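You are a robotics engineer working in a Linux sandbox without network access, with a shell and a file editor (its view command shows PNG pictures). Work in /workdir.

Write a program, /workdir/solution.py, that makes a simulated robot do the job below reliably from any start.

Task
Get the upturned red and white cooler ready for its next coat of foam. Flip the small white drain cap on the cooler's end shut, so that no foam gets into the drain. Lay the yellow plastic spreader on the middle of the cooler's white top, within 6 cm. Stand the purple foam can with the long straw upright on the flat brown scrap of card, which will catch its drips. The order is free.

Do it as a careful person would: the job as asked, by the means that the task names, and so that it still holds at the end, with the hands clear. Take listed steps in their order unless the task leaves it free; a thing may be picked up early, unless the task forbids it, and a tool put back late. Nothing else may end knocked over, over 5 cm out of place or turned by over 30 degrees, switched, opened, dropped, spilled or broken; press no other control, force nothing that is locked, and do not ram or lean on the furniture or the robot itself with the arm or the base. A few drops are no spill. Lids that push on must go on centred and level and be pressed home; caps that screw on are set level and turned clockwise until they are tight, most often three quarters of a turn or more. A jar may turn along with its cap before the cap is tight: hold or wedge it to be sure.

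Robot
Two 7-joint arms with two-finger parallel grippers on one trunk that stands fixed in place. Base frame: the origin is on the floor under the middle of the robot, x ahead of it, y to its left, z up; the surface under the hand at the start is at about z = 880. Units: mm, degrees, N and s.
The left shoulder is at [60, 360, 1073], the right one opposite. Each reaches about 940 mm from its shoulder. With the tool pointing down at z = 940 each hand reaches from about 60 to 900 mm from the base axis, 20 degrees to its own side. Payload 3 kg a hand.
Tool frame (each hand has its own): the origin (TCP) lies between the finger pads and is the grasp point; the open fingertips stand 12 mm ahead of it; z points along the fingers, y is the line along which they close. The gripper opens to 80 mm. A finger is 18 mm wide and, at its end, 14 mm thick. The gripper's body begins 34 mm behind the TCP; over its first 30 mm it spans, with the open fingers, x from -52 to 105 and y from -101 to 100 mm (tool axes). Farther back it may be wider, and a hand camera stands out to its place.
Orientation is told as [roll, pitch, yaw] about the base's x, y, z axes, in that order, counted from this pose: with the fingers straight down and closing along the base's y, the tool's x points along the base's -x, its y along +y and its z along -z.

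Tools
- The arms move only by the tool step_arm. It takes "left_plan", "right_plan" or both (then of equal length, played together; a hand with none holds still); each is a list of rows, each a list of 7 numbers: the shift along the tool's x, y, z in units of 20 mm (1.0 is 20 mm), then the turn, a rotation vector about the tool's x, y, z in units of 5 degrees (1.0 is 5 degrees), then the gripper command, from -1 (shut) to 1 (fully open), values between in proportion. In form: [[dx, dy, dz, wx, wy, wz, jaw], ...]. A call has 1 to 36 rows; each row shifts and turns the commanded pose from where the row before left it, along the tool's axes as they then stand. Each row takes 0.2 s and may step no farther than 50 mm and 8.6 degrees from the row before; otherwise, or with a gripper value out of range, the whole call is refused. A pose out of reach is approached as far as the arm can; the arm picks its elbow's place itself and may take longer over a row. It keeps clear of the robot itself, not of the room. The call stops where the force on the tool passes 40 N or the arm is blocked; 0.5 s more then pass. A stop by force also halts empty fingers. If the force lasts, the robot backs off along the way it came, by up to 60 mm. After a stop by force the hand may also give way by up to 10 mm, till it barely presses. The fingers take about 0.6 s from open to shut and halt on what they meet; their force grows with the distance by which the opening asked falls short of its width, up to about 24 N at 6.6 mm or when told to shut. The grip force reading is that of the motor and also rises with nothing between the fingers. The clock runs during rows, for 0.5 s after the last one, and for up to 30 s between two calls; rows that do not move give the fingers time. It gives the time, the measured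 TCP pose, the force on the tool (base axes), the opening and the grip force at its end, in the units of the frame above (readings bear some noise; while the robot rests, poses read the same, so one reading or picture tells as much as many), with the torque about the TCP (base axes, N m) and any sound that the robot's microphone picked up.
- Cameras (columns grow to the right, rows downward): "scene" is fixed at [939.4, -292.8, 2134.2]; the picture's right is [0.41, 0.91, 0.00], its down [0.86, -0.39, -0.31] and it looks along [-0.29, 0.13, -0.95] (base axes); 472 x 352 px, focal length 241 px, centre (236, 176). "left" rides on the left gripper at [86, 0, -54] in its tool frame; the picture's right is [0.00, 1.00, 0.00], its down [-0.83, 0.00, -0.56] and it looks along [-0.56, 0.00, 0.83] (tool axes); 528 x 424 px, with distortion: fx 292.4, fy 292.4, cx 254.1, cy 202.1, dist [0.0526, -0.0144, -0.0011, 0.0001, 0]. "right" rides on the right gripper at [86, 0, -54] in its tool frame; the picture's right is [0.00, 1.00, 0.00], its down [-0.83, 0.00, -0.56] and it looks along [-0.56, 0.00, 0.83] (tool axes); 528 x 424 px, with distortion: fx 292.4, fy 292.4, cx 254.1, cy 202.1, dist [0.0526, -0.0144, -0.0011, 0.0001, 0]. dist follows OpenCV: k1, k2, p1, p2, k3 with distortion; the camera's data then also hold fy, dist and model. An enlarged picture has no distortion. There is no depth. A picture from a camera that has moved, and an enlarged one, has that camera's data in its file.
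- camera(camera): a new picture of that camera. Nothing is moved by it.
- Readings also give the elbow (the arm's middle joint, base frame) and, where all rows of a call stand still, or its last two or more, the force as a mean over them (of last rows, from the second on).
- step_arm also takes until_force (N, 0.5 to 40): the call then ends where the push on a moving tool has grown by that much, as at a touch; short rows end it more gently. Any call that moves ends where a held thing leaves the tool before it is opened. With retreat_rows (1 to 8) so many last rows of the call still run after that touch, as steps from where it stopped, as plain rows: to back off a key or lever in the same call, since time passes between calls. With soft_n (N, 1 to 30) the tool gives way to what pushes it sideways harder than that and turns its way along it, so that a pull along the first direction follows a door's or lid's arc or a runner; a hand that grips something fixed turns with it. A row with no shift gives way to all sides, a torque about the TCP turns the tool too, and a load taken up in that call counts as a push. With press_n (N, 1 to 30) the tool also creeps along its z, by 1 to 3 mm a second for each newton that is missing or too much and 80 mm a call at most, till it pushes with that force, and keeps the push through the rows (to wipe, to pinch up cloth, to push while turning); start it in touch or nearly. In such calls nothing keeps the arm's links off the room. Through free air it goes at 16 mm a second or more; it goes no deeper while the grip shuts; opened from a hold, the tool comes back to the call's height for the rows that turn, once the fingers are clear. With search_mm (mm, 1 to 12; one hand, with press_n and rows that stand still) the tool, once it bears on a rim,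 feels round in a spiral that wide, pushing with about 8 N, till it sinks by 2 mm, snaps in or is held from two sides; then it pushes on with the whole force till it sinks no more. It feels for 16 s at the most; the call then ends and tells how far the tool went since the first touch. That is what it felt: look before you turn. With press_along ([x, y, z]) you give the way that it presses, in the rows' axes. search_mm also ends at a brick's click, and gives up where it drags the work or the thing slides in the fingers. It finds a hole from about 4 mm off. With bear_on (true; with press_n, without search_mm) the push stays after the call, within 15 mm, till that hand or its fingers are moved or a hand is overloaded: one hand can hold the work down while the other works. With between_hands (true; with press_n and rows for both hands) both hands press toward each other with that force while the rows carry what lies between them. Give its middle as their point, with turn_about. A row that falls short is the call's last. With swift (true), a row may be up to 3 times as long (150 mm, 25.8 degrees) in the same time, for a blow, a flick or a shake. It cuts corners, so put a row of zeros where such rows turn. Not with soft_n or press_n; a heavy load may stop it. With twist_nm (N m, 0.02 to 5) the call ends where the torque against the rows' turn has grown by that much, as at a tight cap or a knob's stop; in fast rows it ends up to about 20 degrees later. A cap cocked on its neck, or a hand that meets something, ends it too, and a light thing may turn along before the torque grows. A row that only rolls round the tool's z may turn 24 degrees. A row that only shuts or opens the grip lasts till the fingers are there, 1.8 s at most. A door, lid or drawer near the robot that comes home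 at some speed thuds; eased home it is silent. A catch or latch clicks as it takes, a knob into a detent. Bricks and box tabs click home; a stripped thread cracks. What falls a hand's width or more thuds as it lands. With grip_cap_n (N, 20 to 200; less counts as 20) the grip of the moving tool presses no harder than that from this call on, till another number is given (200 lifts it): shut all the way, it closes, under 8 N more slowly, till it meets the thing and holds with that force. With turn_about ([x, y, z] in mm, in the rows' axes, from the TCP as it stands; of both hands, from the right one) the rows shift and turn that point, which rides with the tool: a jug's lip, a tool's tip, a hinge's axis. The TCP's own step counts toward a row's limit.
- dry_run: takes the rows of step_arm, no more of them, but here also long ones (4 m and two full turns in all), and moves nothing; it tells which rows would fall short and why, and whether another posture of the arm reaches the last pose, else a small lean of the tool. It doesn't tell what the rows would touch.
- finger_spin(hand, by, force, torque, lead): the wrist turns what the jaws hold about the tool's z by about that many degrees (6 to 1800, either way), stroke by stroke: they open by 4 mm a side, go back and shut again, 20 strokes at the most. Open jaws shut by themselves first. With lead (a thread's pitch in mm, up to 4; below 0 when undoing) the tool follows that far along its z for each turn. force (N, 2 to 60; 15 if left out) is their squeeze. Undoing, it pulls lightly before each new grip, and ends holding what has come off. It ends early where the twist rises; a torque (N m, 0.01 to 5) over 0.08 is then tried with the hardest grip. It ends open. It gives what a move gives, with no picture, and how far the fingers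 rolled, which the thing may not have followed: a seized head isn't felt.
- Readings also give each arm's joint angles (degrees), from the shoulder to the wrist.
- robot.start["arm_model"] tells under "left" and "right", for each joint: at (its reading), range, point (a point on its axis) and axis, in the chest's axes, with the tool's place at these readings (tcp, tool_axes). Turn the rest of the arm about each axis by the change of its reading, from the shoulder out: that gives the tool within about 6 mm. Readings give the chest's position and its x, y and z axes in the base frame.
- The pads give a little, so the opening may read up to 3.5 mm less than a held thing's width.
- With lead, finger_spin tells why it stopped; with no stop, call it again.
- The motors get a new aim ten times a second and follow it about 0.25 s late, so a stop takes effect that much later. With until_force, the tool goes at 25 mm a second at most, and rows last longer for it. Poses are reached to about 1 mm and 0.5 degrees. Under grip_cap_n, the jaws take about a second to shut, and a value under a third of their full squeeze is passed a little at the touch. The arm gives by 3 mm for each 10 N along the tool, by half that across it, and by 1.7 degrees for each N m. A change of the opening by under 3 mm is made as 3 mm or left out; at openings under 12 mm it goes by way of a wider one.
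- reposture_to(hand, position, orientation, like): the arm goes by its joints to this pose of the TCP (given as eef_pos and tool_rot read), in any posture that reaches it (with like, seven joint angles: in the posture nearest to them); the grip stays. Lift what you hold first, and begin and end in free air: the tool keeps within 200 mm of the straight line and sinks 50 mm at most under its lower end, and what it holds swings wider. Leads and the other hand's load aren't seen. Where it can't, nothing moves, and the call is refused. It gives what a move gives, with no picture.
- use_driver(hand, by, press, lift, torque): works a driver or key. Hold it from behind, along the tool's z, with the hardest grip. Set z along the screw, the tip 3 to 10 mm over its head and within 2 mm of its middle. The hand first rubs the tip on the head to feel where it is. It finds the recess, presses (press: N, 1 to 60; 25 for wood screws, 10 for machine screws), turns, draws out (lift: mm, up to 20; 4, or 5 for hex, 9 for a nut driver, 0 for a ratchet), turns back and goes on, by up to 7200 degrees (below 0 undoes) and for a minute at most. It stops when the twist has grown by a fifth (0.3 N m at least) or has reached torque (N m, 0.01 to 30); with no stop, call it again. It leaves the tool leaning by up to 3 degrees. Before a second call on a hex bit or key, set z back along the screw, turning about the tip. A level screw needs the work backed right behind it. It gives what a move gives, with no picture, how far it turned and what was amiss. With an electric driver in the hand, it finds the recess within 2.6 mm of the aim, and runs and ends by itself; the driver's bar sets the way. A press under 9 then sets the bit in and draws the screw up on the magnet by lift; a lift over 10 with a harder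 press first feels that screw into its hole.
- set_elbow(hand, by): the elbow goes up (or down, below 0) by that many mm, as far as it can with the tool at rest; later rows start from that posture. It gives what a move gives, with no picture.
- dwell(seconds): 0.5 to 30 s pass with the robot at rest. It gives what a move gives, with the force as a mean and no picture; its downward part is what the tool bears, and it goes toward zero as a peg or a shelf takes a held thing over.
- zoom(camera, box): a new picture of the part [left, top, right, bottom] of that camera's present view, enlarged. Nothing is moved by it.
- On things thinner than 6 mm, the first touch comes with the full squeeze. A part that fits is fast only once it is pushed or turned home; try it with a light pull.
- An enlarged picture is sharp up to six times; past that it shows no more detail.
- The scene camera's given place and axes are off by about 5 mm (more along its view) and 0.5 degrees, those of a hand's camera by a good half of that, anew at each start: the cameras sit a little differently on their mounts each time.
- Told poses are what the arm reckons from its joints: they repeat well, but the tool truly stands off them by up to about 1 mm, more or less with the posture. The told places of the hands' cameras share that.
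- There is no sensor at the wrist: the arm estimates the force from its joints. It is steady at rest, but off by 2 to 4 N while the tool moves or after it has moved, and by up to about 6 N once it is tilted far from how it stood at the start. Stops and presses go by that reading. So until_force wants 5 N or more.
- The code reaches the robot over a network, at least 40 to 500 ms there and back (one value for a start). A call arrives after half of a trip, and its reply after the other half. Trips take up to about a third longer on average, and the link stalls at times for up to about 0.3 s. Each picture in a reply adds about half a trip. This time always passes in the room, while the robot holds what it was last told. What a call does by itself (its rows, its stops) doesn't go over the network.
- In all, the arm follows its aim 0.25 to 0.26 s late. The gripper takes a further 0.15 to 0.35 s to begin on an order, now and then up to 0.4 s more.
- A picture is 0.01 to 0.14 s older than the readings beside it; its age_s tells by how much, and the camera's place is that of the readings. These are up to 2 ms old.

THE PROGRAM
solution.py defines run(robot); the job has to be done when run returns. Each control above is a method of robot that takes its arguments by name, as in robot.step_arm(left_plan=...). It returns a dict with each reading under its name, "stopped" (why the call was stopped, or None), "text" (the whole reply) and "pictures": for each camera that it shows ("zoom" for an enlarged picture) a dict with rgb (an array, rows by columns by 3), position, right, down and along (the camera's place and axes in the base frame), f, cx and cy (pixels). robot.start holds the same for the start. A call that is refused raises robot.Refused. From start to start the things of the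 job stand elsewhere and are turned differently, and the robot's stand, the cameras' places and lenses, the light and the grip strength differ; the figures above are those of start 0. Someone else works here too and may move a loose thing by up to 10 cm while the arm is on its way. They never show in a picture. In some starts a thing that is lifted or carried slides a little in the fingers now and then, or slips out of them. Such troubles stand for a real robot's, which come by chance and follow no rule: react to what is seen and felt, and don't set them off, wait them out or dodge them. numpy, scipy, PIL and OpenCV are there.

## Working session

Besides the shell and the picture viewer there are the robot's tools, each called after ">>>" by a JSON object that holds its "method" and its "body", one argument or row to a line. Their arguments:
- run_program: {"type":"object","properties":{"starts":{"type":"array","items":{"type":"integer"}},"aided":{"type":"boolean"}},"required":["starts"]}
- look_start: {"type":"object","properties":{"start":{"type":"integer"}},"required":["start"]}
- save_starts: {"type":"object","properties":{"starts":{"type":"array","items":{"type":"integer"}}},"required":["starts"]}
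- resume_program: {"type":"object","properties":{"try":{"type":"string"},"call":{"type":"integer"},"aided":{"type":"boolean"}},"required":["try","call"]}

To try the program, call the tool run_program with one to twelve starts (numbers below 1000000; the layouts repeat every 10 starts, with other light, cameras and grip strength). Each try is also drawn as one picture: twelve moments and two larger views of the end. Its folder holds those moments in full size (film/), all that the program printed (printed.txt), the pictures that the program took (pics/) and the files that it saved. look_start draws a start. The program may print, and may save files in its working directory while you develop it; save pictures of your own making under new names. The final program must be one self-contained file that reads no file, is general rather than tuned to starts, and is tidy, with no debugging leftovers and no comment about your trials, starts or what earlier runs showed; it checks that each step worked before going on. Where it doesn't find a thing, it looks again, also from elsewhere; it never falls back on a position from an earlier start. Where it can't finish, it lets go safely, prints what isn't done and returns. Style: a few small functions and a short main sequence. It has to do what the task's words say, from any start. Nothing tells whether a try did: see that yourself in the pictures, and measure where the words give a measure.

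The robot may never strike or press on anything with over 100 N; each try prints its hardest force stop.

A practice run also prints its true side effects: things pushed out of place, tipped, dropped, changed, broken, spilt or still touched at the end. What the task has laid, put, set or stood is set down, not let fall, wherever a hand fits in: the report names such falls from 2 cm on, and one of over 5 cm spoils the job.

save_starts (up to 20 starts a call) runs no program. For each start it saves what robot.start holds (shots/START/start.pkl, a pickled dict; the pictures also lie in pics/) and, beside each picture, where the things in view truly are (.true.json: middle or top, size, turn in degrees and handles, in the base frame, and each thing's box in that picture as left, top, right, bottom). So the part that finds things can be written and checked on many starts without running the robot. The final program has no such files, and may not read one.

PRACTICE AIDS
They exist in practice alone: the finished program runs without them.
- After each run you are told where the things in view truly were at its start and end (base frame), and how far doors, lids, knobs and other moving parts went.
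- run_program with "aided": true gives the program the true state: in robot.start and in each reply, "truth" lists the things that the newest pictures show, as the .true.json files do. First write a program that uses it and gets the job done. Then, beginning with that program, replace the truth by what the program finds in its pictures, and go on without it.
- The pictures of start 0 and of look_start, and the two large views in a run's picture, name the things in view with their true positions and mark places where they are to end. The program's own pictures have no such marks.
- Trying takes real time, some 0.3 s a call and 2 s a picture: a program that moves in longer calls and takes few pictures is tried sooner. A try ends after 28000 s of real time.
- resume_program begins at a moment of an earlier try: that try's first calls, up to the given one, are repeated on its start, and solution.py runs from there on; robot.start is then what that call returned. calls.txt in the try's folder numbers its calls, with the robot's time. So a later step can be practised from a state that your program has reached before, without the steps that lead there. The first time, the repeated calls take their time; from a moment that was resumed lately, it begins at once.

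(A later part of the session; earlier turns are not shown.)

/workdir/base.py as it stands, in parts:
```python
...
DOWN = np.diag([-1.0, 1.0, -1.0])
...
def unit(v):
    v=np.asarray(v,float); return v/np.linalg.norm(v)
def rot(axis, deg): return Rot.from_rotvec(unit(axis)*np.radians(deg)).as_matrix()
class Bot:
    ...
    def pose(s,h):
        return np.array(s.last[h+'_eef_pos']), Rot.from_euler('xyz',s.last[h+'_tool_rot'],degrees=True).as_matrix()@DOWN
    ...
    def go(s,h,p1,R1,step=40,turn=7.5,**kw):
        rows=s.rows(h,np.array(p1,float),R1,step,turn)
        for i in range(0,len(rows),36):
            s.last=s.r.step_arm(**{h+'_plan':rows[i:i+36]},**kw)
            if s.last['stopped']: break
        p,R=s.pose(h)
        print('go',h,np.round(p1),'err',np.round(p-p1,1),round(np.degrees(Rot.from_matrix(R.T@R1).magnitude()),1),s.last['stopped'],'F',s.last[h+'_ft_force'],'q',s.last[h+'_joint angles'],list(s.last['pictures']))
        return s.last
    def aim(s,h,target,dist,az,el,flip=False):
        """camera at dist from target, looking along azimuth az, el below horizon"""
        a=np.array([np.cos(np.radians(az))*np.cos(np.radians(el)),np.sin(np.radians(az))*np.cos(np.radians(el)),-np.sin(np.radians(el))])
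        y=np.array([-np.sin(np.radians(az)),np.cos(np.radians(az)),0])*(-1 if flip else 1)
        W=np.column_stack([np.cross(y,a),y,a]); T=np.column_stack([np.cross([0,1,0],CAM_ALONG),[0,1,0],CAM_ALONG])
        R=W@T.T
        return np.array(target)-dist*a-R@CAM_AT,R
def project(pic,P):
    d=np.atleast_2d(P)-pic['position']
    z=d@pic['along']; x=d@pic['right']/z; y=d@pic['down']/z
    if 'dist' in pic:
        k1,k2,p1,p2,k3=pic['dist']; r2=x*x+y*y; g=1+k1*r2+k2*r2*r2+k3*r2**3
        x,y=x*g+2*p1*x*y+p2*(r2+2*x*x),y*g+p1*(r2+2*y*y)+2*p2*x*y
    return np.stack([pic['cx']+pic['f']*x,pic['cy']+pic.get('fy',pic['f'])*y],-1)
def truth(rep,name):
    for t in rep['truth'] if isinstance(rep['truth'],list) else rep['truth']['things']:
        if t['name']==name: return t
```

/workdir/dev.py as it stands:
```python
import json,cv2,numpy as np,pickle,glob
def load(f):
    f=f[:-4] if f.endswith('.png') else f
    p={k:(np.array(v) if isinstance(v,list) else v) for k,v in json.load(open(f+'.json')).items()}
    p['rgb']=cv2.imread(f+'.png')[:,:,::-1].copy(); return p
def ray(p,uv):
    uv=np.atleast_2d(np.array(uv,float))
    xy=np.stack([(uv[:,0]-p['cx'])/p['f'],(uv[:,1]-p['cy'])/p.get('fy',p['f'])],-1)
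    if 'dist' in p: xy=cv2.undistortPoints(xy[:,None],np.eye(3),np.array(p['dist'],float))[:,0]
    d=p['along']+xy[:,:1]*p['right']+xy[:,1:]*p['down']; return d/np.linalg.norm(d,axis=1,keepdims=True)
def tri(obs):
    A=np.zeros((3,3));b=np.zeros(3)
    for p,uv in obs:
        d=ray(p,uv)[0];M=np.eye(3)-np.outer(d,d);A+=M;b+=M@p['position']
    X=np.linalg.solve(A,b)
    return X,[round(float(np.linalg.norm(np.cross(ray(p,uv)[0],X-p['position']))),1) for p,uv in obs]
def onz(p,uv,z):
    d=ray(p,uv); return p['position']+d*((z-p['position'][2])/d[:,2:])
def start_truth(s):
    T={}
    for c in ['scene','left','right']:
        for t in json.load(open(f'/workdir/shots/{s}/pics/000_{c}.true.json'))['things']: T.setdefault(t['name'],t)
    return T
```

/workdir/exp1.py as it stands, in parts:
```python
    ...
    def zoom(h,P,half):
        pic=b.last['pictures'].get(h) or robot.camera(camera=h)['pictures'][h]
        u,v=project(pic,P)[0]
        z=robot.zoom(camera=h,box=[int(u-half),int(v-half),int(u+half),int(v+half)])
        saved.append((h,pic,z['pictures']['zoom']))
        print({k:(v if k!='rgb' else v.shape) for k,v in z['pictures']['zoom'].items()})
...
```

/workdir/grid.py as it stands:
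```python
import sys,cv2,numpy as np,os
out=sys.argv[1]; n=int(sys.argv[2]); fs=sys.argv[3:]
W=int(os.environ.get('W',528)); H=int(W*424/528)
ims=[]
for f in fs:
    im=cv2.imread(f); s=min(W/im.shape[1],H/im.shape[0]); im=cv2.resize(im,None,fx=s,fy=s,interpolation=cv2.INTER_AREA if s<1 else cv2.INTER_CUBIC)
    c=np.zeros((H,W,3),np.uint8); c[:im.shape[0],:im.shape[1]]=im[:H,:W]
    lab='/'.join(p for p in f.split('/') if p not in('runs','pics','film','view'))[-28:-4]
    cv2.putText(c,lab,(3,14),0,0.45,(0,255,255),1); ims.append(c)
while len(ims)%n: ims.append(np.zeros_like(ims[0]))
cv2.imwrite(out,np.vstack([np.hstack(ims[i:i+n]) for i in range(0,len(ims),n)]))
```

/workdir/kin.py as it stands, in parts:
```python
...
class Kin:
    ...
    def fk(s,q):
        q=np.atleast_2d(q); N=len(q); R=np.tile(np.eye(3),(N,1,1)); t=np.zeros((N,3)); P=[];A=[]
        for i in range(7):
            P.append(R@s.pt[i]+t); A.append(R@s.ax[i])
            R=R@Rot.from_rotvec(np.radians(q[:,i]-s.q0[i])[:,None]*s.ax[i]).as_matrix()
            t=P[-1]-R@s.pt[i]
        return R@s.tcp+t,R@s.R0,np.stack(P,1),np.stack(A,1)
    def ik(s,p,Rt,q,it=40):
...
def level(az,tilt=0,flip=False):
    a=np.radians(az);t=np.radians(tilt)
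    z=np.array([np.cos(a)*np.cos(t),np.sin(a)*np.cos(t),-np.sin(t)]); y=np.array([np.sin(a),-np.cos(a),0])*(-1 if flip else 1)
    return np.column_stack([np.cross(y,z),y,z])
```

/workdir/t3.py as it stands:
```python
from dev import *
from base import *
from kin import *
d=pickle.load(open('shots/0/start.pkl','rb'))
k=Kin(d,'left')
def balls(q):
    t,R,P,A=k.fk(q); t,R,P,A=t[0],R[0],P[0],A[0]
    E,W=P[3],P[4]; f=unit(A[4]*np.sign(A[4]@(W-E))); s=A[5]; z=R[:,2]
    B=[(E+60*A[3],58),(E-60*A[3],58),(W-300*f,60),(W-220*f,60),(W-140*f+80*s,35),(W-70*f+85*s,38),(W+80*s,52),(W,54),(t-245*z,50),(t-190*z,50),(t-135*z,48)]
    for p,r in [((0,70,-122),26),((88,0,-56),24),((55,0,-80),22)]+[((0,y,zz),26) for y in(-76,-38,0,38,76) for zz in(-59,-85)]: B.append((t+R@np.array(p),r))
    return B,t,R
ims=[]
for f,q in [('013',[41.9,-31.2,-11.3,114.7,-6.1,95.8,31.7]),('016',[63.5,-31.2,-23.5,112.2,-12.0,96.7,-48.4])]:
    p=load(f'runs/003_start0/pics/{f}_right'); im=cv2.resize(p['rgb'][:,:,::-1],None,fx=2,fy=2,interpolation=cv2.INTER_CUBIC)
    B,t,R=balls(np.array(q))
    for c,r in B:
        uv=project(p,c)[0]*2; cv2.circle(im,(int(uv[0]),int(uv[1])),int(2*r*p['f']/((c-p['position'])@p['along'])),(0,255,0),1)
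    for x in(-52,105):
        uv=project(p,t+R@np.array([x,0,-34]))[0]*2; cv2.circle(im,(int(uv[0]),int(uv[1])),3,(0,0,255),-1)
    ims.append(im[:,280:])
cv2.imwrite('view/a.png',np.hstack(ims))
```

View /workdir/view/a.png

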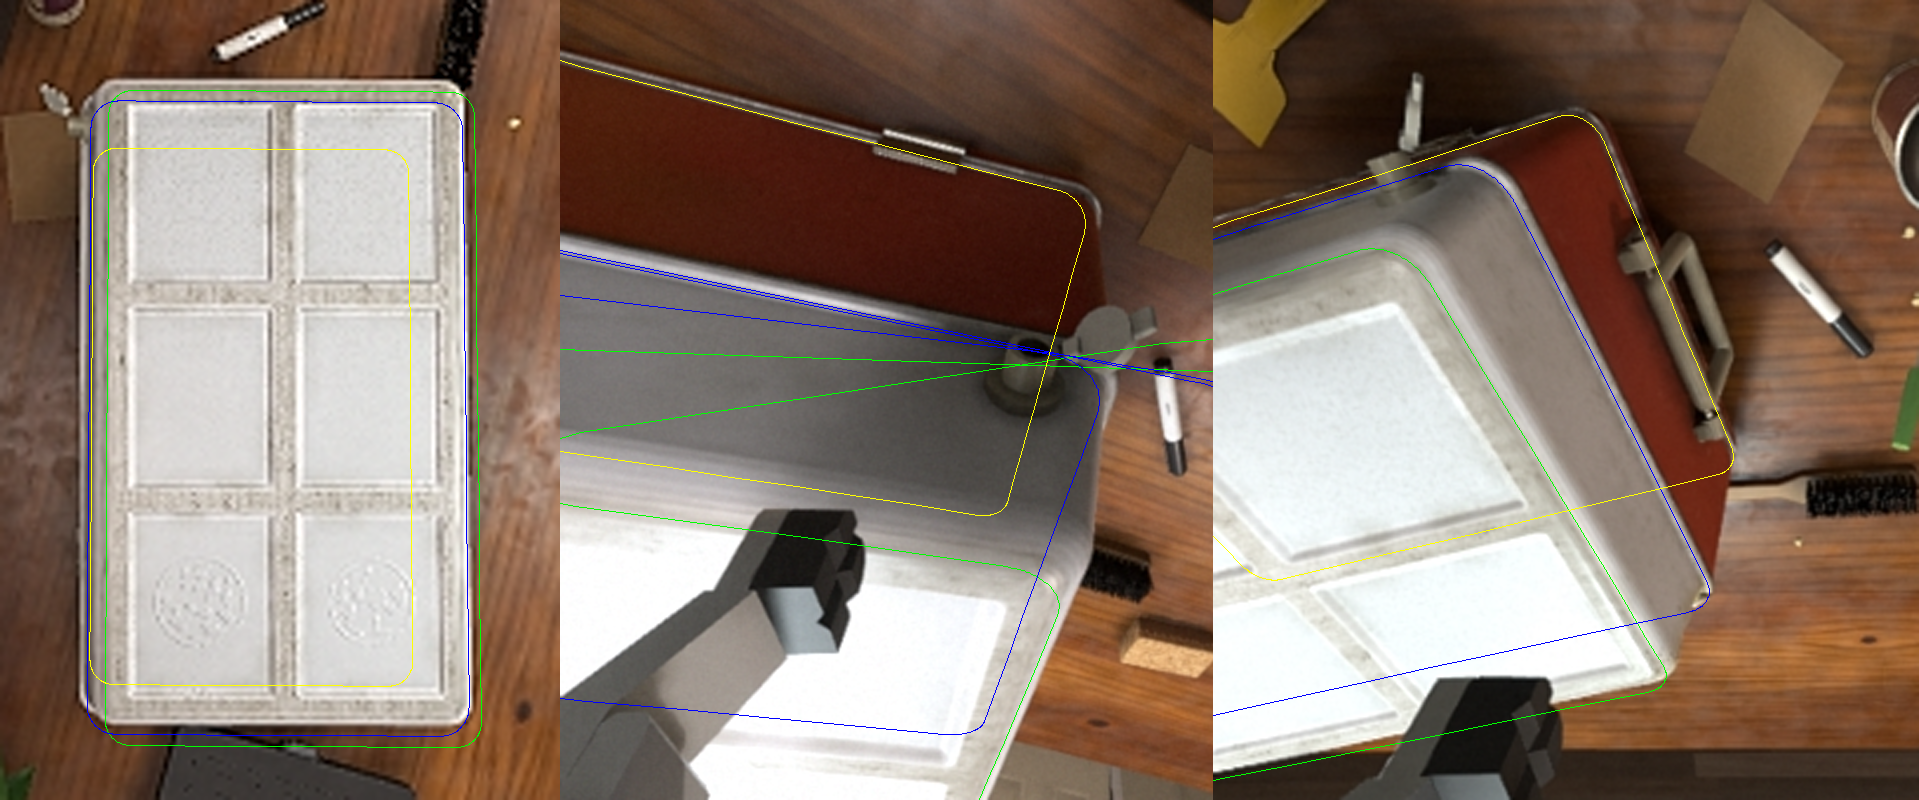

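```bash
cd /workdir
cat > exp3.py <<'E'
def run(robot):
    b=Bot(robot)
    K={h:Kin(robot.start,h) for h in('left','right')}
    def q(h): return np.array(b.last[h+'_joint angles'])
    def repo(h,like):
        t,R,_,_=K[h].fk(like); t0=b.last['t']
        try:
            b.last=robot.reposture_to(hand=h,position=[float(x) for x in t[0]],orientation=[float(x) for x in Rot.from_matrix(R[0]@DOWN).as_euler('xyz',degrees=True)],like=[float(x) for x in like])
            print('repo',t[0].round(),np.round(like),np.round(q(h)-like),round(b.last['t']-t0,1),b.last['stopped'],b.last['text'].split('t: ')[0][:300])
        except robot.Refused as e: print('refused',np.round(like),e)
    np.set_printoptions(suppress=True,linewidth=200)
    piv=np.array(truth(robot.start,'drain cap')['pivot']); can=np.array(truth(robot.start,'expanding foam can')['centre'])
    t=np.array([np.cos(np.radians(106)),np.sin(np.radians(106)),0]); n=np.array([-.9326,-.2674,.2425]); up=np.array([.233,.067,.97])
    # cap with the right hand
    R=rot(t,-42)@rot([0,0,1],16)@DOWN
    edge=np.array([-9,0,12.])
    def at(tt,nn): return piv+t*tt+n*nn-R@edge
    print(R.round(2))
    b.jaw['right']=-1
    b.go('right',at(45,90)+[0,0,60],R); b.go('right',at(45,60),R); robot.camera(camera='right')
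    b.go('right',at(45,10),R)
    for tt in (30,15,0,-14):
        r=b.go('right',at(tt,10),R,step=5,until_force=10); r2=robot.camera(camera='right'); print('   cap',truth(r2,'drain cap')['now'],r['text'].split('t: ')[0][:200],[k for k in r if 'ound' in k])
    r=b.go('right',at(-14,-8),R,step=2,until_force=10); r2=robot.camera(camera='right'); print('   cap',truth(r2,'drain cap')['now'],r['text'][:100],r['text'][-300:], (b.pose('right')[0]+R@edge-piv)@n)
    b.go('right',at(-14,70),R); r2=robot.camera(camera='right'); print('   cap',truth(r2,'drain cap')['now'])
    u,v=project(r2['pictures']['right'],piv)[0]; robot.zoom(camera='right',box=[int(u-70),int(v-56),int(u+70),int(v+56)])
    b.jaw['right']=1
    b.go('right',[330,-450,1350],DOWN)
    # can
    for az in (-40,10):
        p,R=b.aim('left',can+[0,0,70],330,az,42); b.go('left',p,R); robot.camera(camera='left')
    b.go('left',[350,400,1400],DOWN)
    rng=np.random.default_rng(1)
    for h,p,R in [('left',[400,450,1400],level(-60,10)),('left',[400,450,1400],level(-60)),('left',[400,300,1400],level(-20)),('left',[350,450,1400],DOWN),('right',[350,-50,1400],level(30)),('right',[350,-300,1400],rot([0,0,1],170)@DOWN)]:
        qq,e=K[h].ik(np.array(p),R,rng.uniform(K[h].rng[:,0],K[h].rng[:,1],(200,7)),60)
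        qq=qq[(e<1)&(K[h].fk(qq)[2][:,3,2]>1150)]
        m=np.minimum(qq-K[h].rng[:,0],K[h].rng[:,1]-qq).min(1); qq=qq[m>8]
        o=np.argsort(np.abs(qq-q(h)).max(1))
        for i in o[[0,len(o)//5]]: repo(h,qq[i])
E
cat base.py kin.py exp3.py > solution.py
```

```text
(no output)
```

>>> {"method": "run_program", "body": {
  "starts": [0],
  "aided": true
}}

```text
start 0: the program ran to its end; ended at 51 s after 35 calls; force stops 0; side effects: none; picture: runs/004_start0/film.png
truly, at the start (base frame, mm): drain cap middle [562.0, 84.0, 1132.0], turned to 132.0 degrees (shut 0.0, open 140.0); plastic spreader middle [521.0, -327.0, 884.0], turned 120.0 degrees; steel-belted cooler middle [819.0, -115.0, 1052.0], turned 106.0 degrees; expanding foam can middle [629.0, 290.0, 987.0], turned 8.0 degrees; scrap card middle [530.0, 237.0, 881.0], turned -81.0 degrees; straw tip middle [539.0, 278.0, 1218.0], slid to 0.0 (shut 0.0, open 8.0)
truly, at the end (base frame, mm): drain cap middle [561.0, 72.0, 1133.0], turned to 77.7 degrees (shut 0.0, open 140.0); plastic spreader middle [521.0, -327.0, 884.0], turned 120.0 degrees; steel-belted cooler middle [819.0, -115.0, 1052.0], turned 106.0 degrees; expanding foam can middle [629.0, 290.0, 987.0], turned 8.0 degrees; scrap card middle [530.0, 237.0, 881.0], turned -81.0 degrees; straw tip middle [539.0, 278.0, 1218.0], slid to 0.0 (shut 0.0, open 8.0); foam trigger middle [611.0, 288.0, 1133.0], slid to -0.0 (shut 0.0, open 4.0)
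truly, parts that move: drain cap turns from 0 (shut) to 140 (open) degrees: 132 at the start, 77.7 to 132 on the way, 77.7 at the end; straw tip slides from 0 (shut) to 8 (open) mm: 0 at the start, 0 to 0 on the way, 0 at the end; foam trigger slides from 0 (shut) to 4 (open) mm: -0 at the start, -0 to -0 on the way, -0 at the end; drain end carrying handle turns from 0 (shut) to 168 (open) degrees: -0 at the start, -0 to -0 on the way, -0 at the end; cooler lid turns from 0 (shut) to 100 (open) degrees: -0 at the start, -0 to -0 on the way, -0 at the end
95.8 t: 12.8
left_eef_pos: [309.6, 128.9, 1477.2]
left_tool_rot: [-0.1, 0.0, -0.1]
left_ft_force: [-1.7,  l's z of: [50.0, -270.0]
chest position: [-0.1, 0.1, 1073.0]
chest axes: [[1.0, 0.0, 0.0002], [0.0, 1.0, -0.0001], [-0.0002, 0.0001, 1.0]]
stopped in row 5 (right hand): the force on the tool changed by as much as was asked; the commanded pose now lies on the row's line, as far along as the tool got 18.995980466581564
go right [ 497.   41. 1150.] err [ 1.1 -0.9 -0.1] 0.7 None F [0.1, 0.3, 1.6] q [10.2, -10.5, 32.2, 130.0, -33.0, 24.7, 54.5] []
   cap 77.7
go right [ 330 -450 1350] err [1.6 1.5 1.5] 0.7 None F [0.7, 1.6, -0.2] q [13.9, -44.0, -16.0, 113.3, -11.4, 109.1, -2.2] []
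go left [ 515.  386. 1246.] err [ 0.2 -0.2  0.6] 0.1 None F [-1.4, -1.9, 0.7] q [32.7, -29.9, -30.8, 121.2, -7.1, 73.9, -34.7] []
go left [ 482.  264. 1246.] err [ 0.2  1.5 -0.4] 0.3 None F [-0.9, -0.5, -0.9] q [21.5, -30.6, -5.0, 126.6, -9.1, 71.5, 29.0] []
go left [ 350  400 1400] err [ 0.7 -0.9  0.6] 0.2 None F [0.9, -2.2, -1.0] q [21.8, -37.4, -14.6, 101.4, -9.8, 114.7, 5.8] []
repo [ 400.  450. 1400.] [-29. -37. -15. 128.  70. 101.  86.] [ 1. -0. -1.  0. -1. -1.  0.] 2.8 None 
repo [ 400.  450. 1400.] [-62. -35.   5. 127.  81. 117.  82.] [ 4.  0. -2.  0. -1. -2.  0.] 1.8 None 
repo [ 400.  450. 1400.] [-52. -35.  -1. 132.  86. 113.  82.] [-0. -0.  0.  0.  0.  0. -0.] 1.1 None 
repo [ 400.  450. 1400.] [-19. -40. -23. 133.  75.  95.  85.] [ 1. -0. -1. -0. -0. -0.  0.] 1.9 None 
repo [ 400.  300. 1400.] [-42. -80.  23. 153. 102.  53. 109.] [ 72.  23. -32. -21.  58. -68. -97.] 3.5 None 
repo [ 400.  300. 1400.] [ 10. -65.   8. 153.  81.   7. 107.] [ 35.   4. -14. -10.  25. -30. -39.] 2.2 None 
repo [ 350.  450. 1400.] [-19. -34.   1. 101.   1. 113. -18.] [ 0. -0. -0.  0. -0. -0. -0.] 4.2 None 
repo [ 350.  450. 1400.] [ 17. -37. -17. 100. -11. 115.  -2.] [-2.  0.  1. -0.  1. -0. -1.] 1.8 None 
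refused [  54.  -50.   -7.  141. -101.   20.  -84.] it found no way there; nothing moved
refused [ 37. -49.   2. 140. -99.   8. -80.] it found no way there; nothing moved
repo [ 350. -300. 1400.] [  99.  -55.  -30.   98.  -32.  129. -111.] [-3.  1.  0.  0.  1. -1. -2.] 4.1 None 
repo [ 350. -300. 1400.] [  70.  -44.  -26.  100.  -20.  119. -130.] [-2.  1.  0.  0.  0. -0. -1.] 1.8 None
```

```bash
cd /workdir; head -20 runs/004_start0/printed.txt | cut -c1-230;  python3 grid.py view/a.png 3 $(ls runs/004_start0/pics/*.png | tail -n +4 | sed -n '1p;4p;6,11p')
```

```text
[[-0.71 -0.28  0.64]
 [-0.2   0.96  0.18]
 [-0.67 -0.   -0.74]]
go right [ 463.   92. 1215.] err [-0.8 -0.2 -0.4] 0.2 None F [0.5, -0.3, 2.9] q [15.5, -11.3, 34.3, 120.7, -28.2, 36.5, 53.4] []
go right [ 490.  100. 1147.] err [ 0.6 -0.5  1.2] 0.4 None F [-1.3, 0.6, 2.1] q [12.0, -2.5, 36.5, 121.2, -42.5, 30.9, 64.3] []
go right [ 537.  114. 1135.] err [ 0.3  0.8 -1.3] 0.1 None F [0.1, 0.0, 1.7] q [12.0, 7.2, 35.7, 113.2, -48.9, 32.2, 65.9] []
go right [ 541.   99. 1135.] err [-2.5  2.   0.8] 0.4 None F [-3.8, 3.8, 0.9] q [10.8, 5.1, 35.3, 115.5, -47.0, 30.2, 63.9] []
   cap 120.7  []
go right [ 545.   85. 1135.] err [-9.  12.6  2. ] 0.9 stopped in row 4 (right hand): the force on the tool changed by as much as was asked; the commanded pose now lies on the row's line, as far along as the tool got F [-2.3, 0.9, 
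   cap 110.1  []
go right [ 550.   70. 1135.] err [-13.8  25.4   2.2] 0.8 stopped in row 4 (right hand): the force on the tool changed by as much as was asked; the commanded pose now lies on the row's line, as far along as the tool got F [-5.1, 2.
   cap 105.8  []
go right [ 553.   57. 1135.] err [-18.6  36.2   3.3] 0.9 stopped in row 4 (right hand): the force on the tool changed by as much as was asked; the commanded pose now lies on the row's line, as far along as the tool got F [-4.2, 0.
   cap 97.8  []
go right [ 570.   62. 1131.] err [-35.7  30.5   7.7] 1.2 stopped in row 5 (right hand): the force on the tool changed by as much as was asked; the commanded pose now lies on the row's line, as far along as the tool got F [-4.3, 1.
   cap 95.8 t: 12.8
left_eef_pos: [309.6, 128.9, 1477.2]
left_tool_rot: [-0.1, 0.0, -0.1]
left_ft_force: [-1.7,  l's z of: [50.0, -270.0]
chest position: [-0.1, 0.1, 1073.0]
```

View /workdir/view/a.png

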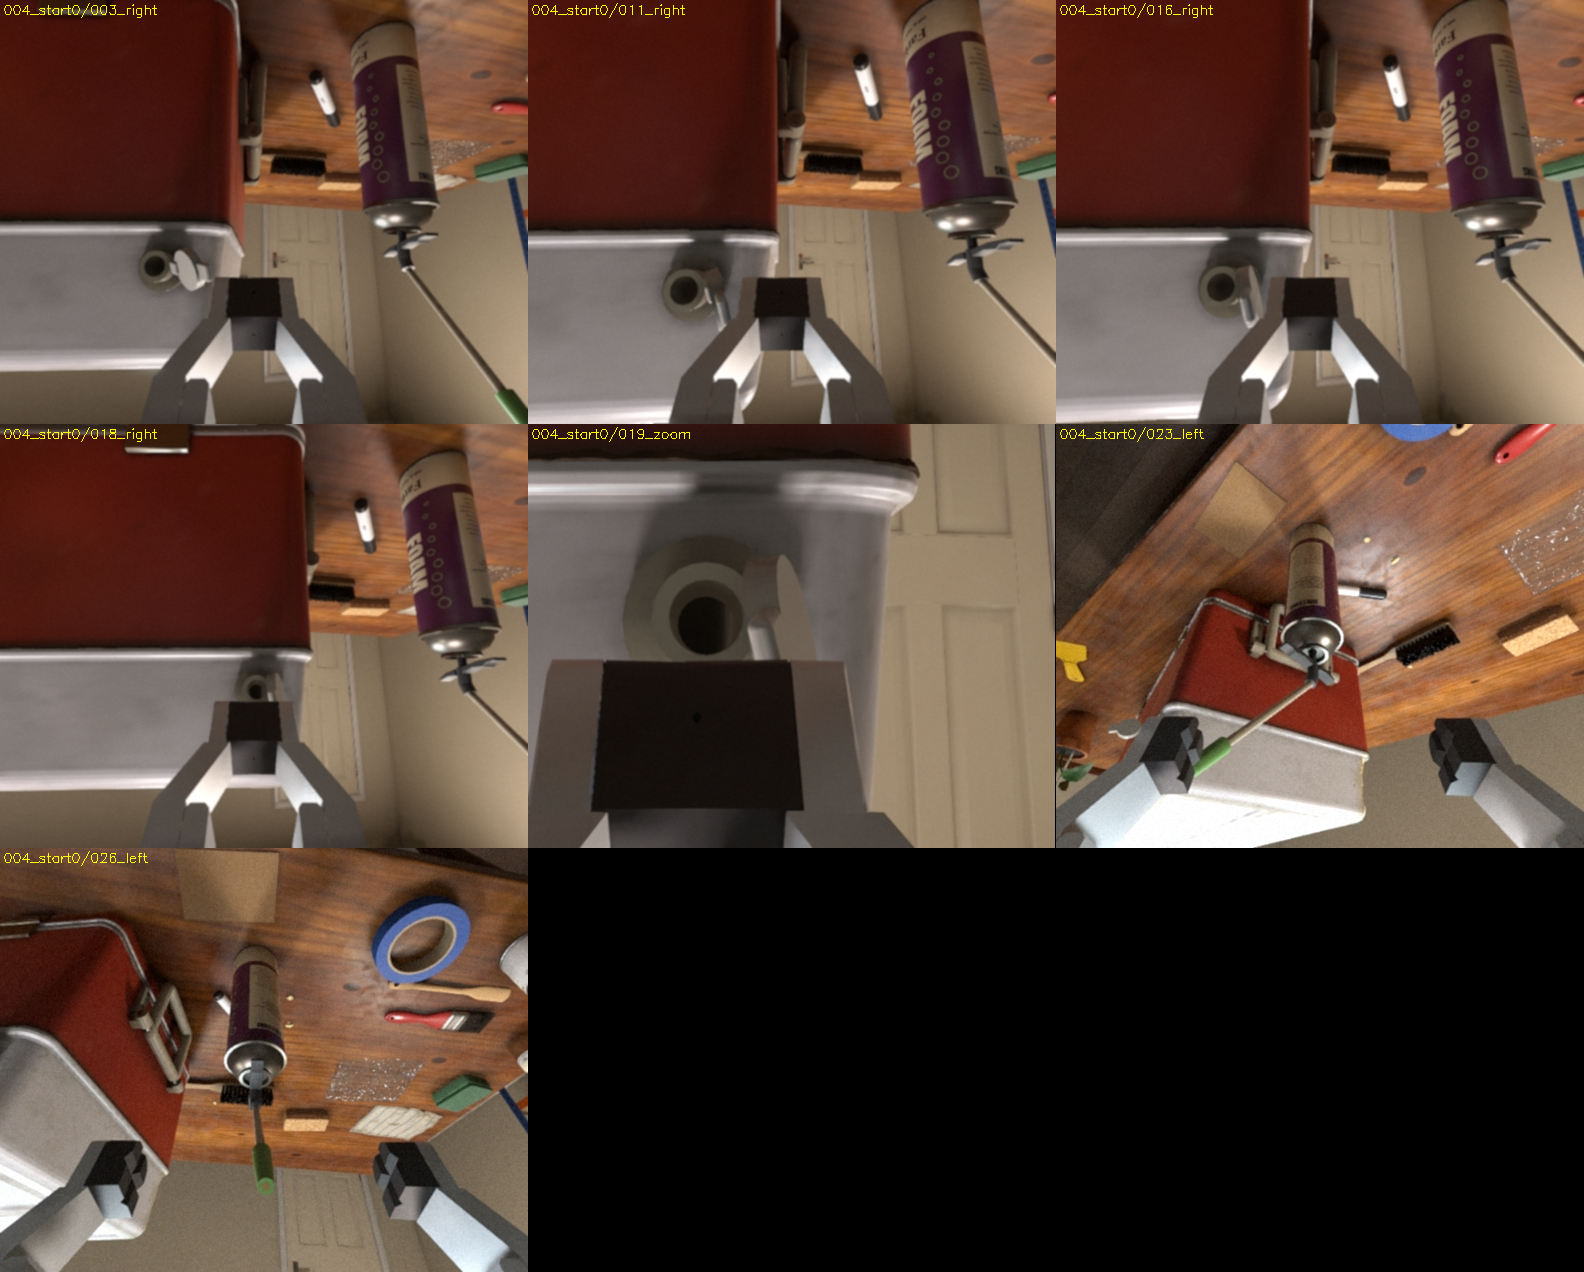

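```bash
cd /workdir; cat > t5.py <<'E'
from kin import *
import pickle
np.set_printoptions(suppress=True,precision=0,linewidth=150)
d=pickle.load(open('shots/0/start.pkl','rb'))
for h,a,b,res in [('left',[63.5,-31.2,-23.5,112.2,-12.0,96.7,-48.4],[42,-69,-39,151,52,36,93],'changed'),('left',[-18,-40,-24,133,75,95,85],[-42,-80,23,153,102,53,109],'changed'),('left',[30,-57,-9,132,160,-15,12],[10,-65,8,153,81,7,107],'changed'),('left',[45,-61,-6,143,106,-23,68],[-19,-34,1,101,1,113,-18],'ok'),('left',[21.8,-37.4,-14.6,101.4,-9.8,114.7,5.8],[-29,-37,-15,128,70,101,86],'ok'),('right',[13.9,-44,-16,113.3,-11.4,109.1,-2.2],[54,-50,-7,141,-101,20,-84],'refused'),('right',[13.9,-44,-16,113.3,-11.4,109.1,-2.2],[99,-55,-30,98,-32,129,-111],'ok')]:
    k=Kin(d,h); t,R,P,A=k.fk(np.linspace(a,b,21))
    line=np.linspace(t[0],t[-1],21)
    print(res,'sink',(min(t[0,2],t[-1,2])-t[:,2].min()).round(),'dev',np.linalg.norm(t-line,axis=1).max().round(),'elbow',P[-1,3],'wrist',P[-1,4],'tcp',t[-1])
E
python3 t5.py
cat > exp4.py <<'E'
def run(robot):
    b=Bot(robot)
    np.set_printoptions(suppress=True,linewidth=200)
    piv=np.array(truth(robot.start,'drain cap')['pivot'])
    t=np.array([np.cos(np.radians(106)),np.sin(np.radians(106)),0]); n=np.array([-.9326,-.2674,.2425]); up=np.array([.233,.067,.97])
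    robot.zoom(camera='right',box=[60,250,200,362]); robot.zoom(camera='right',box=[320,250,460,362])
    R=rot(t,-55)@rot([0,0,1],16)@DOWN
    edge=np.array([-9,-14,12.])
    def at(tt,nn): return piv+t*tt+n*nn-R@edge
    b.jaw['right']=-1
    b.go('right',at(40,90)+[0,0,60],R); b.go('right',at(40,60),R)
    b.go('right',at(40,14),R)
    def rep(r):
        r2=robot.camera(camera='right'); e=b.pose('right')[0]+R@edge-piv; F=np.array(r['right_ft_force'])
        print('   cap',truth(r2,'drain cap')['now'],'at',(e@t).round(1),(e@n).round(1),'F',(F@t).round(1),(F@n).round(1),(F@up).round(1),[l for l in r['text'].split('\n') if not l.startswith(('left','right','chest'))])
    for tt,nn in ((24,14),(12,17),(2,19),(-8,19),(-16,17),(-23,13),(-28,8)):
        rep(b.go('right',at(tt,nn),R,step=1,until_force=20))
    rep(b.go('right',at(-28,-8),R,step=.5,until_force=15))
    rep(b.go('right',at(-28,70),R))
    b.last=robot.dwell(seconds=10); rep(b.last)
    b.jaw['right']=1
    p,R=b.aim('right',piv,170,16,25); b.go('right',p,R)
    u,v=project(robot.camera(camera='right')['pictures']['right'],piv)[0]; robot.zoom(camera='right',box=[int(u-70),int(v-56),int(u+70),int(v+56)])
    p,R=b.aim('right',piv,170,30,60); b.go('right',p,R)
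    u,v=project(robot.camera(camera='right')['pictures']['right'],piv)[0]; robot.zoom(camera='right',box=[int(u-70),int(v-56),int(u+70),int(v+56)])
    b.go('right',[350,-300,1350],DOWN)
    p,R=b.aim('left',[0,0,1200],700,-110,20); b.go('left',[420,500,1400],rot([0,0,1],-130)@DOWN); robot.camera(camera='left')
E
sed -i "s/print('go',h,np.round(p1),'err',\(.*\),s.last\['stopped'\],/print('go',h,np.round(p1),'err',\1,(s.last['stopped'] or '')[:60],/" base.py
cat base.py kin.py exp4.py > solution.py
```

```text
changed sink 1.0 dev 47.0 elbow [-107.  581. 1246.] wrist [ 260.  469. 1328.] tcp [ 439.  333. 1334.]
changed sink 0.0 dev 51.0 elbow [-140.  137. 1203.] wrist [ 177.  292. 1374.] tcp [ 400.  299. 1403.]
changed sink 0.0 dev 35.0 elbow [-190.  392. 1281.] wrist [ 178.  292. 1374.] tcp [ 402.  300. 1398.]
ok sink 0.0 dev 206.0 elbow [ -42.  323. 1381.] wrist [ 264.  421. 1607.] tcp [ 348.  447. 1400.]
ok sink 36.0 dev 62.0 elbow [ -61.  317. 1373.] wrist [ 223.  579. 1442.] tcp [ 399.  446. 1398.]
refused sink 0.0 dev 172.0 elbow [ -43. -519. 1339.] wrist [ 213. -230. 1413.] tcp [ 349.  -52. 1407.]
ok sink 0.0 dev 17.0 elbow [ 135. -569. 1313.] wrist [ 302. -369. 1607.] tcp [ 346. -295. 1399.]
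```

>>> {"method": "run_program", "body": {
  "starts": [0],
  "aided": true
}}

```text
start 0: the program ran to its end; ended at 52 s after 34 calls; force stops 0; side effects: none; picture: runs/005_start0/film.png
truly, at the start (base frame, mm): drain cap middle [562.0, 84.0, 1132.0], turned to 132.0 degrees (shut 0.0, open 140.0); plastic spreader middle [521.0, -327.0, 884.0], turned 120.0 degrees; steel-belted cooler middle [819.0, -115.0, 1052.0], turned 106.0 degrees; expanding foam can middle [629.0, 290.0, 987.0], turned 8.0 degrees; scrap card middle [530.0, 237.0, 881.0], turned -81.0 degrees; straw tip middle [539.0, 278.0, 1218.0], slid to 0.0 (shut 0.0, open 8.0)
truly, at the end (base frame, mm): drain cap middle [580.0, 69.0, 1130.0], turned to -0.0 degrees (shut 0.0, open 140.0); plastic spreader middle [521.0, -327.0, 884.0], turned 120.0 degrees; steel-belted cooler middle [822.0, -112.0, 1052.0], turned 105.0 degrees; expanding foam can middle [629.0, 290.0, 987.0], turned 8.0 degrees; scrap card middle [530.0, 237.0, 881.0], turned -81.0 degrees; straw tip middle [539.0, 278.0, 1218.0], slid to 0.0 (shut 0.0, open 8.0); foam trigger middle [611.0, 288.0, 1133.0], slid to -0.0 (shut 0.0, open 4.0)
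truly, parts that move: drain cap turns from 0 (shut) to 140 (open) degrees: 132 at the start, -0 to 132 on the way, -0 at the end; straw tip slides from 0 (shut) to 8 (open) mm: 0 at the start, 0 to 0 on the way, 0 at the end; foam trigger slides from 0 (shut) to 4 (open) mm: -0 at the start, -0 to -0 on the way, -0 at the end; drain end carrying handle turns from 0 (shut) to 168 (open) degrees: -0 at the start, -0 to -0 on the way, -0 at the end; cooler lid turns from 0 (shut) to 100 (open) degrees: -0 at the start, -0 to -0 on the way, -0 at the end
o right [ 531.  121. 1133.] err [ 1.1 -1.1 -1.3] 0.4  F [0.0, 0.2, 2.4] q [-5.4, 9.1, 54.7, 115.4, -79.7, 31.6, 91.6] []
go right [ 535.  106. 1133.] err [-0.6  0.3 -0.5] 0.4  F [-0.4, 0.8, 1.9] q [-6.9, 6.6, 53.9, 117.3, -79.4, 28.9, 92.5] []
   cap 132.0 at 24.5 14.3 F 0.9 0.6 1.8 ['t: 8.5']
go right [ 536.   93. 1134.] err [-1.7  0.7 -0. ] 0.2  F [-5.4, 3.6, 1.8] q [-8.1, 4.1, 53.4, 119.1, -77.9, 26.3, 91.4] []
   cap 108.1 at 13.1 18.4 F 4.9 4.5 0.7 ['t: 12.0']
go right [ 536.   83. 1134.] err [-1.9 -1.4  0.4] 0.2  F [-10.5, -0.2, 0.5] q [-9.2, 1.9, 52.6, 120.8, -76.5, 23.9, 90.6] []
   cap 78.1 at 1.2 21.2 F 2.7 10.0 -2.0 ['t: 15.2']
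go right [ 539.   74. 1134.] err [ 1.  -1.2  0.5] 0.1  F [-6.8, -2.2, 2.8] q [-10.0, 1.3, 51.8, 121.4, -76.3, 22.2, 89.9] []
   cap 47.9 at -9.4 18.5 F -0.2 7.6 1.0 ['t: 18.1']
go right [ 543.   66. 1134.] err [ 1.9 -0.3  0.5] 0.2  F [-5.4, -4.3, 5.0] q [-10.4, 1.1, 51.2, 121.6, -76.8, 21.3, 89.8] []
   cap 22.1 at -16.8 15.4 F -2.6 7.4 3.3 ['t: 20.4']
go right [ 549.   61. 1133.] err [ 0.6  2.3 -1.4] 0.6  F [0.1, 0.5, 3.4] q [-10.7, 1.7, 50.8, 121.5, -78.0, 20.4, 90.8] []
   cap 0.1 at -21.0 11.5 F 0.5 0.6 3.4 ['t: 22.7', 'heard: click']
go right [ 555.   57. 1131.] err [-2.7 -0.8  1.7] 0.3  F [-11.0, -3.5, 7.1] q [-11.2, 1.0, 50.3, 121.9, -76.8, 19.3, 89.1] []
   cap -0.0 at -28.0 11.1 F -0.3 12.9 4.1 ['t: 25.2']
go right [ 570.   62. 1128.] err [-14.9  -3.3   7.4] 0.5 stopped in row 10 (right hand): the force on the tool change F [-0.8, -0.7, 4.3] q [-10.9, 1.6, 50.2, 121.2, -78.1, 20.1, 89.9] []
   cap -0.0 at -27.1 8.6 F -0.5 2.0 3.9 ['t: 28.1', "stopped in row 10 (right hand): the force on the tool changed by as much as was asked; the commanded pose now lies on the row's line, as far along as the tool got"]
go right [ 497.   41. 1146.] err [ 0.9  0.7 -0.8] 0.3  F [1.1, 2.1, 2.1] q [-7.4, -13.6, 46.3, 132.5, -61.8, 13.5, 82.3] []
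   cap -0.0 at -27.6 68.8 F 1.7 -1.1 2.4 ['t: 29.4']
   cap -0.0 at -27.2 69.0 F 1.9 -0.6 2.3 ['t: 40.3']
go right [ 522.   63. 1199.] err [-1.2 -0.3 -0.3] 0.4  F [0.2, 0.2, 1.7] q [9.6, -4.1, 34.7, 113.2, -17.2, 43.8, 38.1] []
go right [ 570.   75. 1217.] err [-0.4 -0.1  0.8] 0.4  F [-0.8, -0.2, -0.1] q [19.5, 31.8, 34.5, 55.7, -15.9, 100.7, 17.7] []
go right [ 350 -300 1350] err [-1.5  1.4  2. ] 0.5  F [0.7, 0.2, 0.0] q [-5.7, -40.3, 9.5, 112.5, 6.0, 107.3, 3.7] []
go left [ 420  500 1400] err [ 0.4 -0.3 -0.8] 0.4  F [-0.9, -2.8, -2.5] q [59.3, -39.0, -42.5, 88.4, -29.2, 119.2, -121.7] []
```

```bash
cd /workdir
python3 grid.py view/a.png 3 $(ls runs/005_start0/pics/*zoom.png) $(ls runs/005_start0/pics/*_left.png | tail -1) $(ls runs/005_start0/pics/*_right.png | sed -n '4p'); ls runs/005_start0/pics/*zoom.png
```

```text
runs/005_start0/pics/001_zoom.png
runs/005_start0/pics/002_zoom.png
runs/005_start0/pics/033_zoom.png
runs/005_start0/pics/036_zoom.png
```

View /workdir/view/a.png

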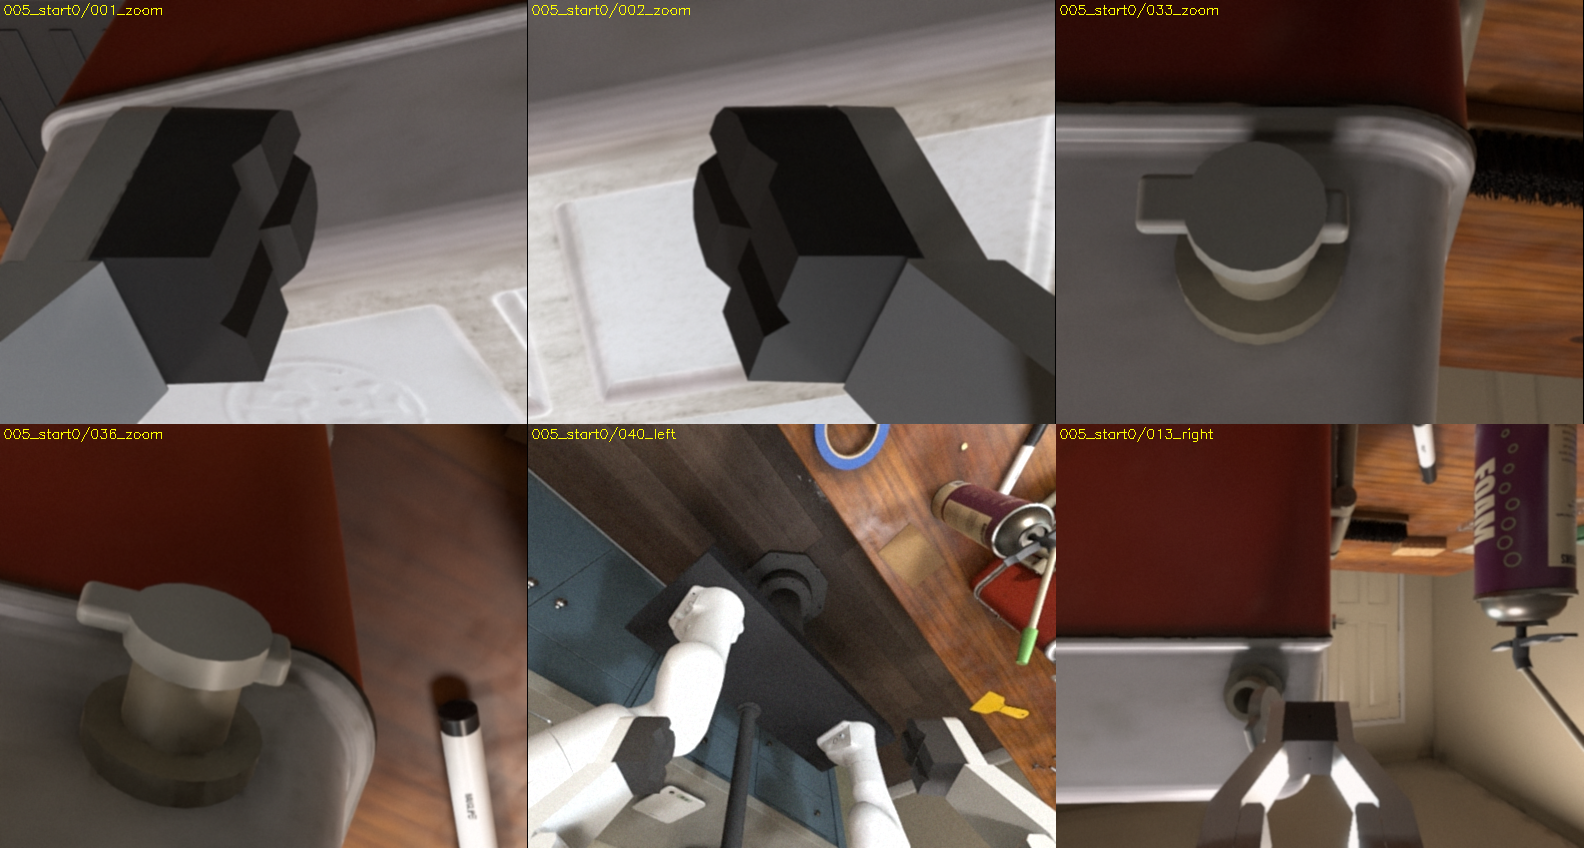

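```bash
cd /workdir; cat > t6.py <<'E'
from dev import *
from base import *
np.set_printoptions(suppress=True,precision=1)
P={k:load(f'runs/005_start0/pics/{k:03d}_zoom') for k in (1,2,33,36)}
t=np.array([np.cos(np.radians(105)),np.sin(np.radians(105)),0]); up=unit([0.234,0.063,0.97]); n=-np.cross(t,up)
F=np.column_stack([t,n,up]); piv=np.array([580,69,1130])+13.5*t-2.3*n
print(piv)
def show(name,obs):
    X,e=tri([(P[k],uv) for k,uv in obs.items()]); print(name,X.round(1),((X-piv)@F).round(1),e); return X
show('disc out',{33:(200,205),36:(201,195)})
show('tab tip',{33:(83,202),36:(82,172)})
show('flange',{33:(202,259),36:(171,306)})
print(np.linalg.norm(P[33]['position']-piv)/P[33]['f']*np.array([141,167,58,48]))
# fingers in the tool frame
p0=load('runs/005_start0/pics/000_right'); d=pickle.load(open('shots/0/start.pkl','rb'))
R=Rot.from_euler('xyz',d['right_tool_rot'],degrees=True).as_matrix()@DOWN; o=np.array(d['right_eef_pos'])
print('cam',R.T@(p0['position']-o),(R.T@p0['along']).round(4)*100)
for k,pts,x in [(1,[(122,106),(173,107),(278,110),(292,111),(88,258),(105,258),(210,256),(22,261)],9),(2,[(366,107),(309,106),(208,108),(196,107),(396,258),(380,258),(271,256),(460,260)],9),(1,[(168,383),(264,380)],-9),(2,[(317,381),(221,379)],-9)]:
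    c=R.T@(P[k]['position']-o)
    for uv in pts:
        r=R.T@ray(P[k],uv)[0]; print(k,uv,c+r*(x-c[0])/r[0])
p=load('runs/005_start0/pics/040_left'); print('mast',onz(p,[(222,287),(208,285),(236,290),(98,207),(183,127),(340,300)],740)); 
r=ray(p,(207,420))[0]; b=onz(p,(222,287),740)[0]; s=((b-p['position'])[:2]@r[:2])/(r[:2]@r[:2]); print(p['position']+s*r)
E
python3 t6.py
```

```text
[ 578.7   82.6 1129.4]
disc out [ 576.5   67.  1127.9] [-14.5   5.6  -3. ] [0.3, 0.3]
tab tip [ 582.5   49.6 1127. ] [-32.9   4.1  -3.6] [0.3, 0.3]
flange [ 596.9   72.3 1128.4] [-14.7 -14.8   2.6] [0.2, 0.2]
[22.7 26.8  9.3  7.7]
cam [ 86.6   0.  -54.1] [-56.2   0.   82.7]
1 (122, 106) [  9.  -54.2  14.3]
1 (173, 107) [  9.  -49.6  14.2]
1 (278, 110) [  9.  -40.1  13.9]
1 (292, 111) [  9.  -38.8  13.8]
1 (88, 258) [  9. -50.  -1.]
1 (105, 258) [  9.  -48.6  -1. ]
1 (210, 256) [  9.  -40.5  -0.8]
1 (22, 261) [  9.  -55.   -1.2]
2 (366, 107) [ 9.  55.  14.3]
2 (309, 106) [ 9.  50.  14.5]
2 (208, 108) [ 9.  40.9 14.2]
2 (196, 107) [ 9.  39.9 14.3]
2 (396, 258) [ 9.  50.5 -0.9]
2 (380, 258) [ 9.  49.3 -0.9]
2 (271, 256) [ 9.  40.8 -0.7]
2 (460, 260) [ 9.  55.4 -1.1]
1 (168, 383) [ -9.  -48.8  -0.9]
1 (264, 380) [ -9.  -40.5  -0.7]
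2 (317, 381) [-9.  49.5 -0.7]
2 (221, 379) [-9.  41.2 -0.5]
mast [[-168.8  -12.1  740. ]
 [-200.2   28.5  740. ]
 [-140.8  -57.2  740. ]
 [-201.8  481.1  740. ]
 [ 172.2  486.2  740. ]
 [ 123.1 -348.7  740. ]]
[-167.   -14.1 1144.8]
```

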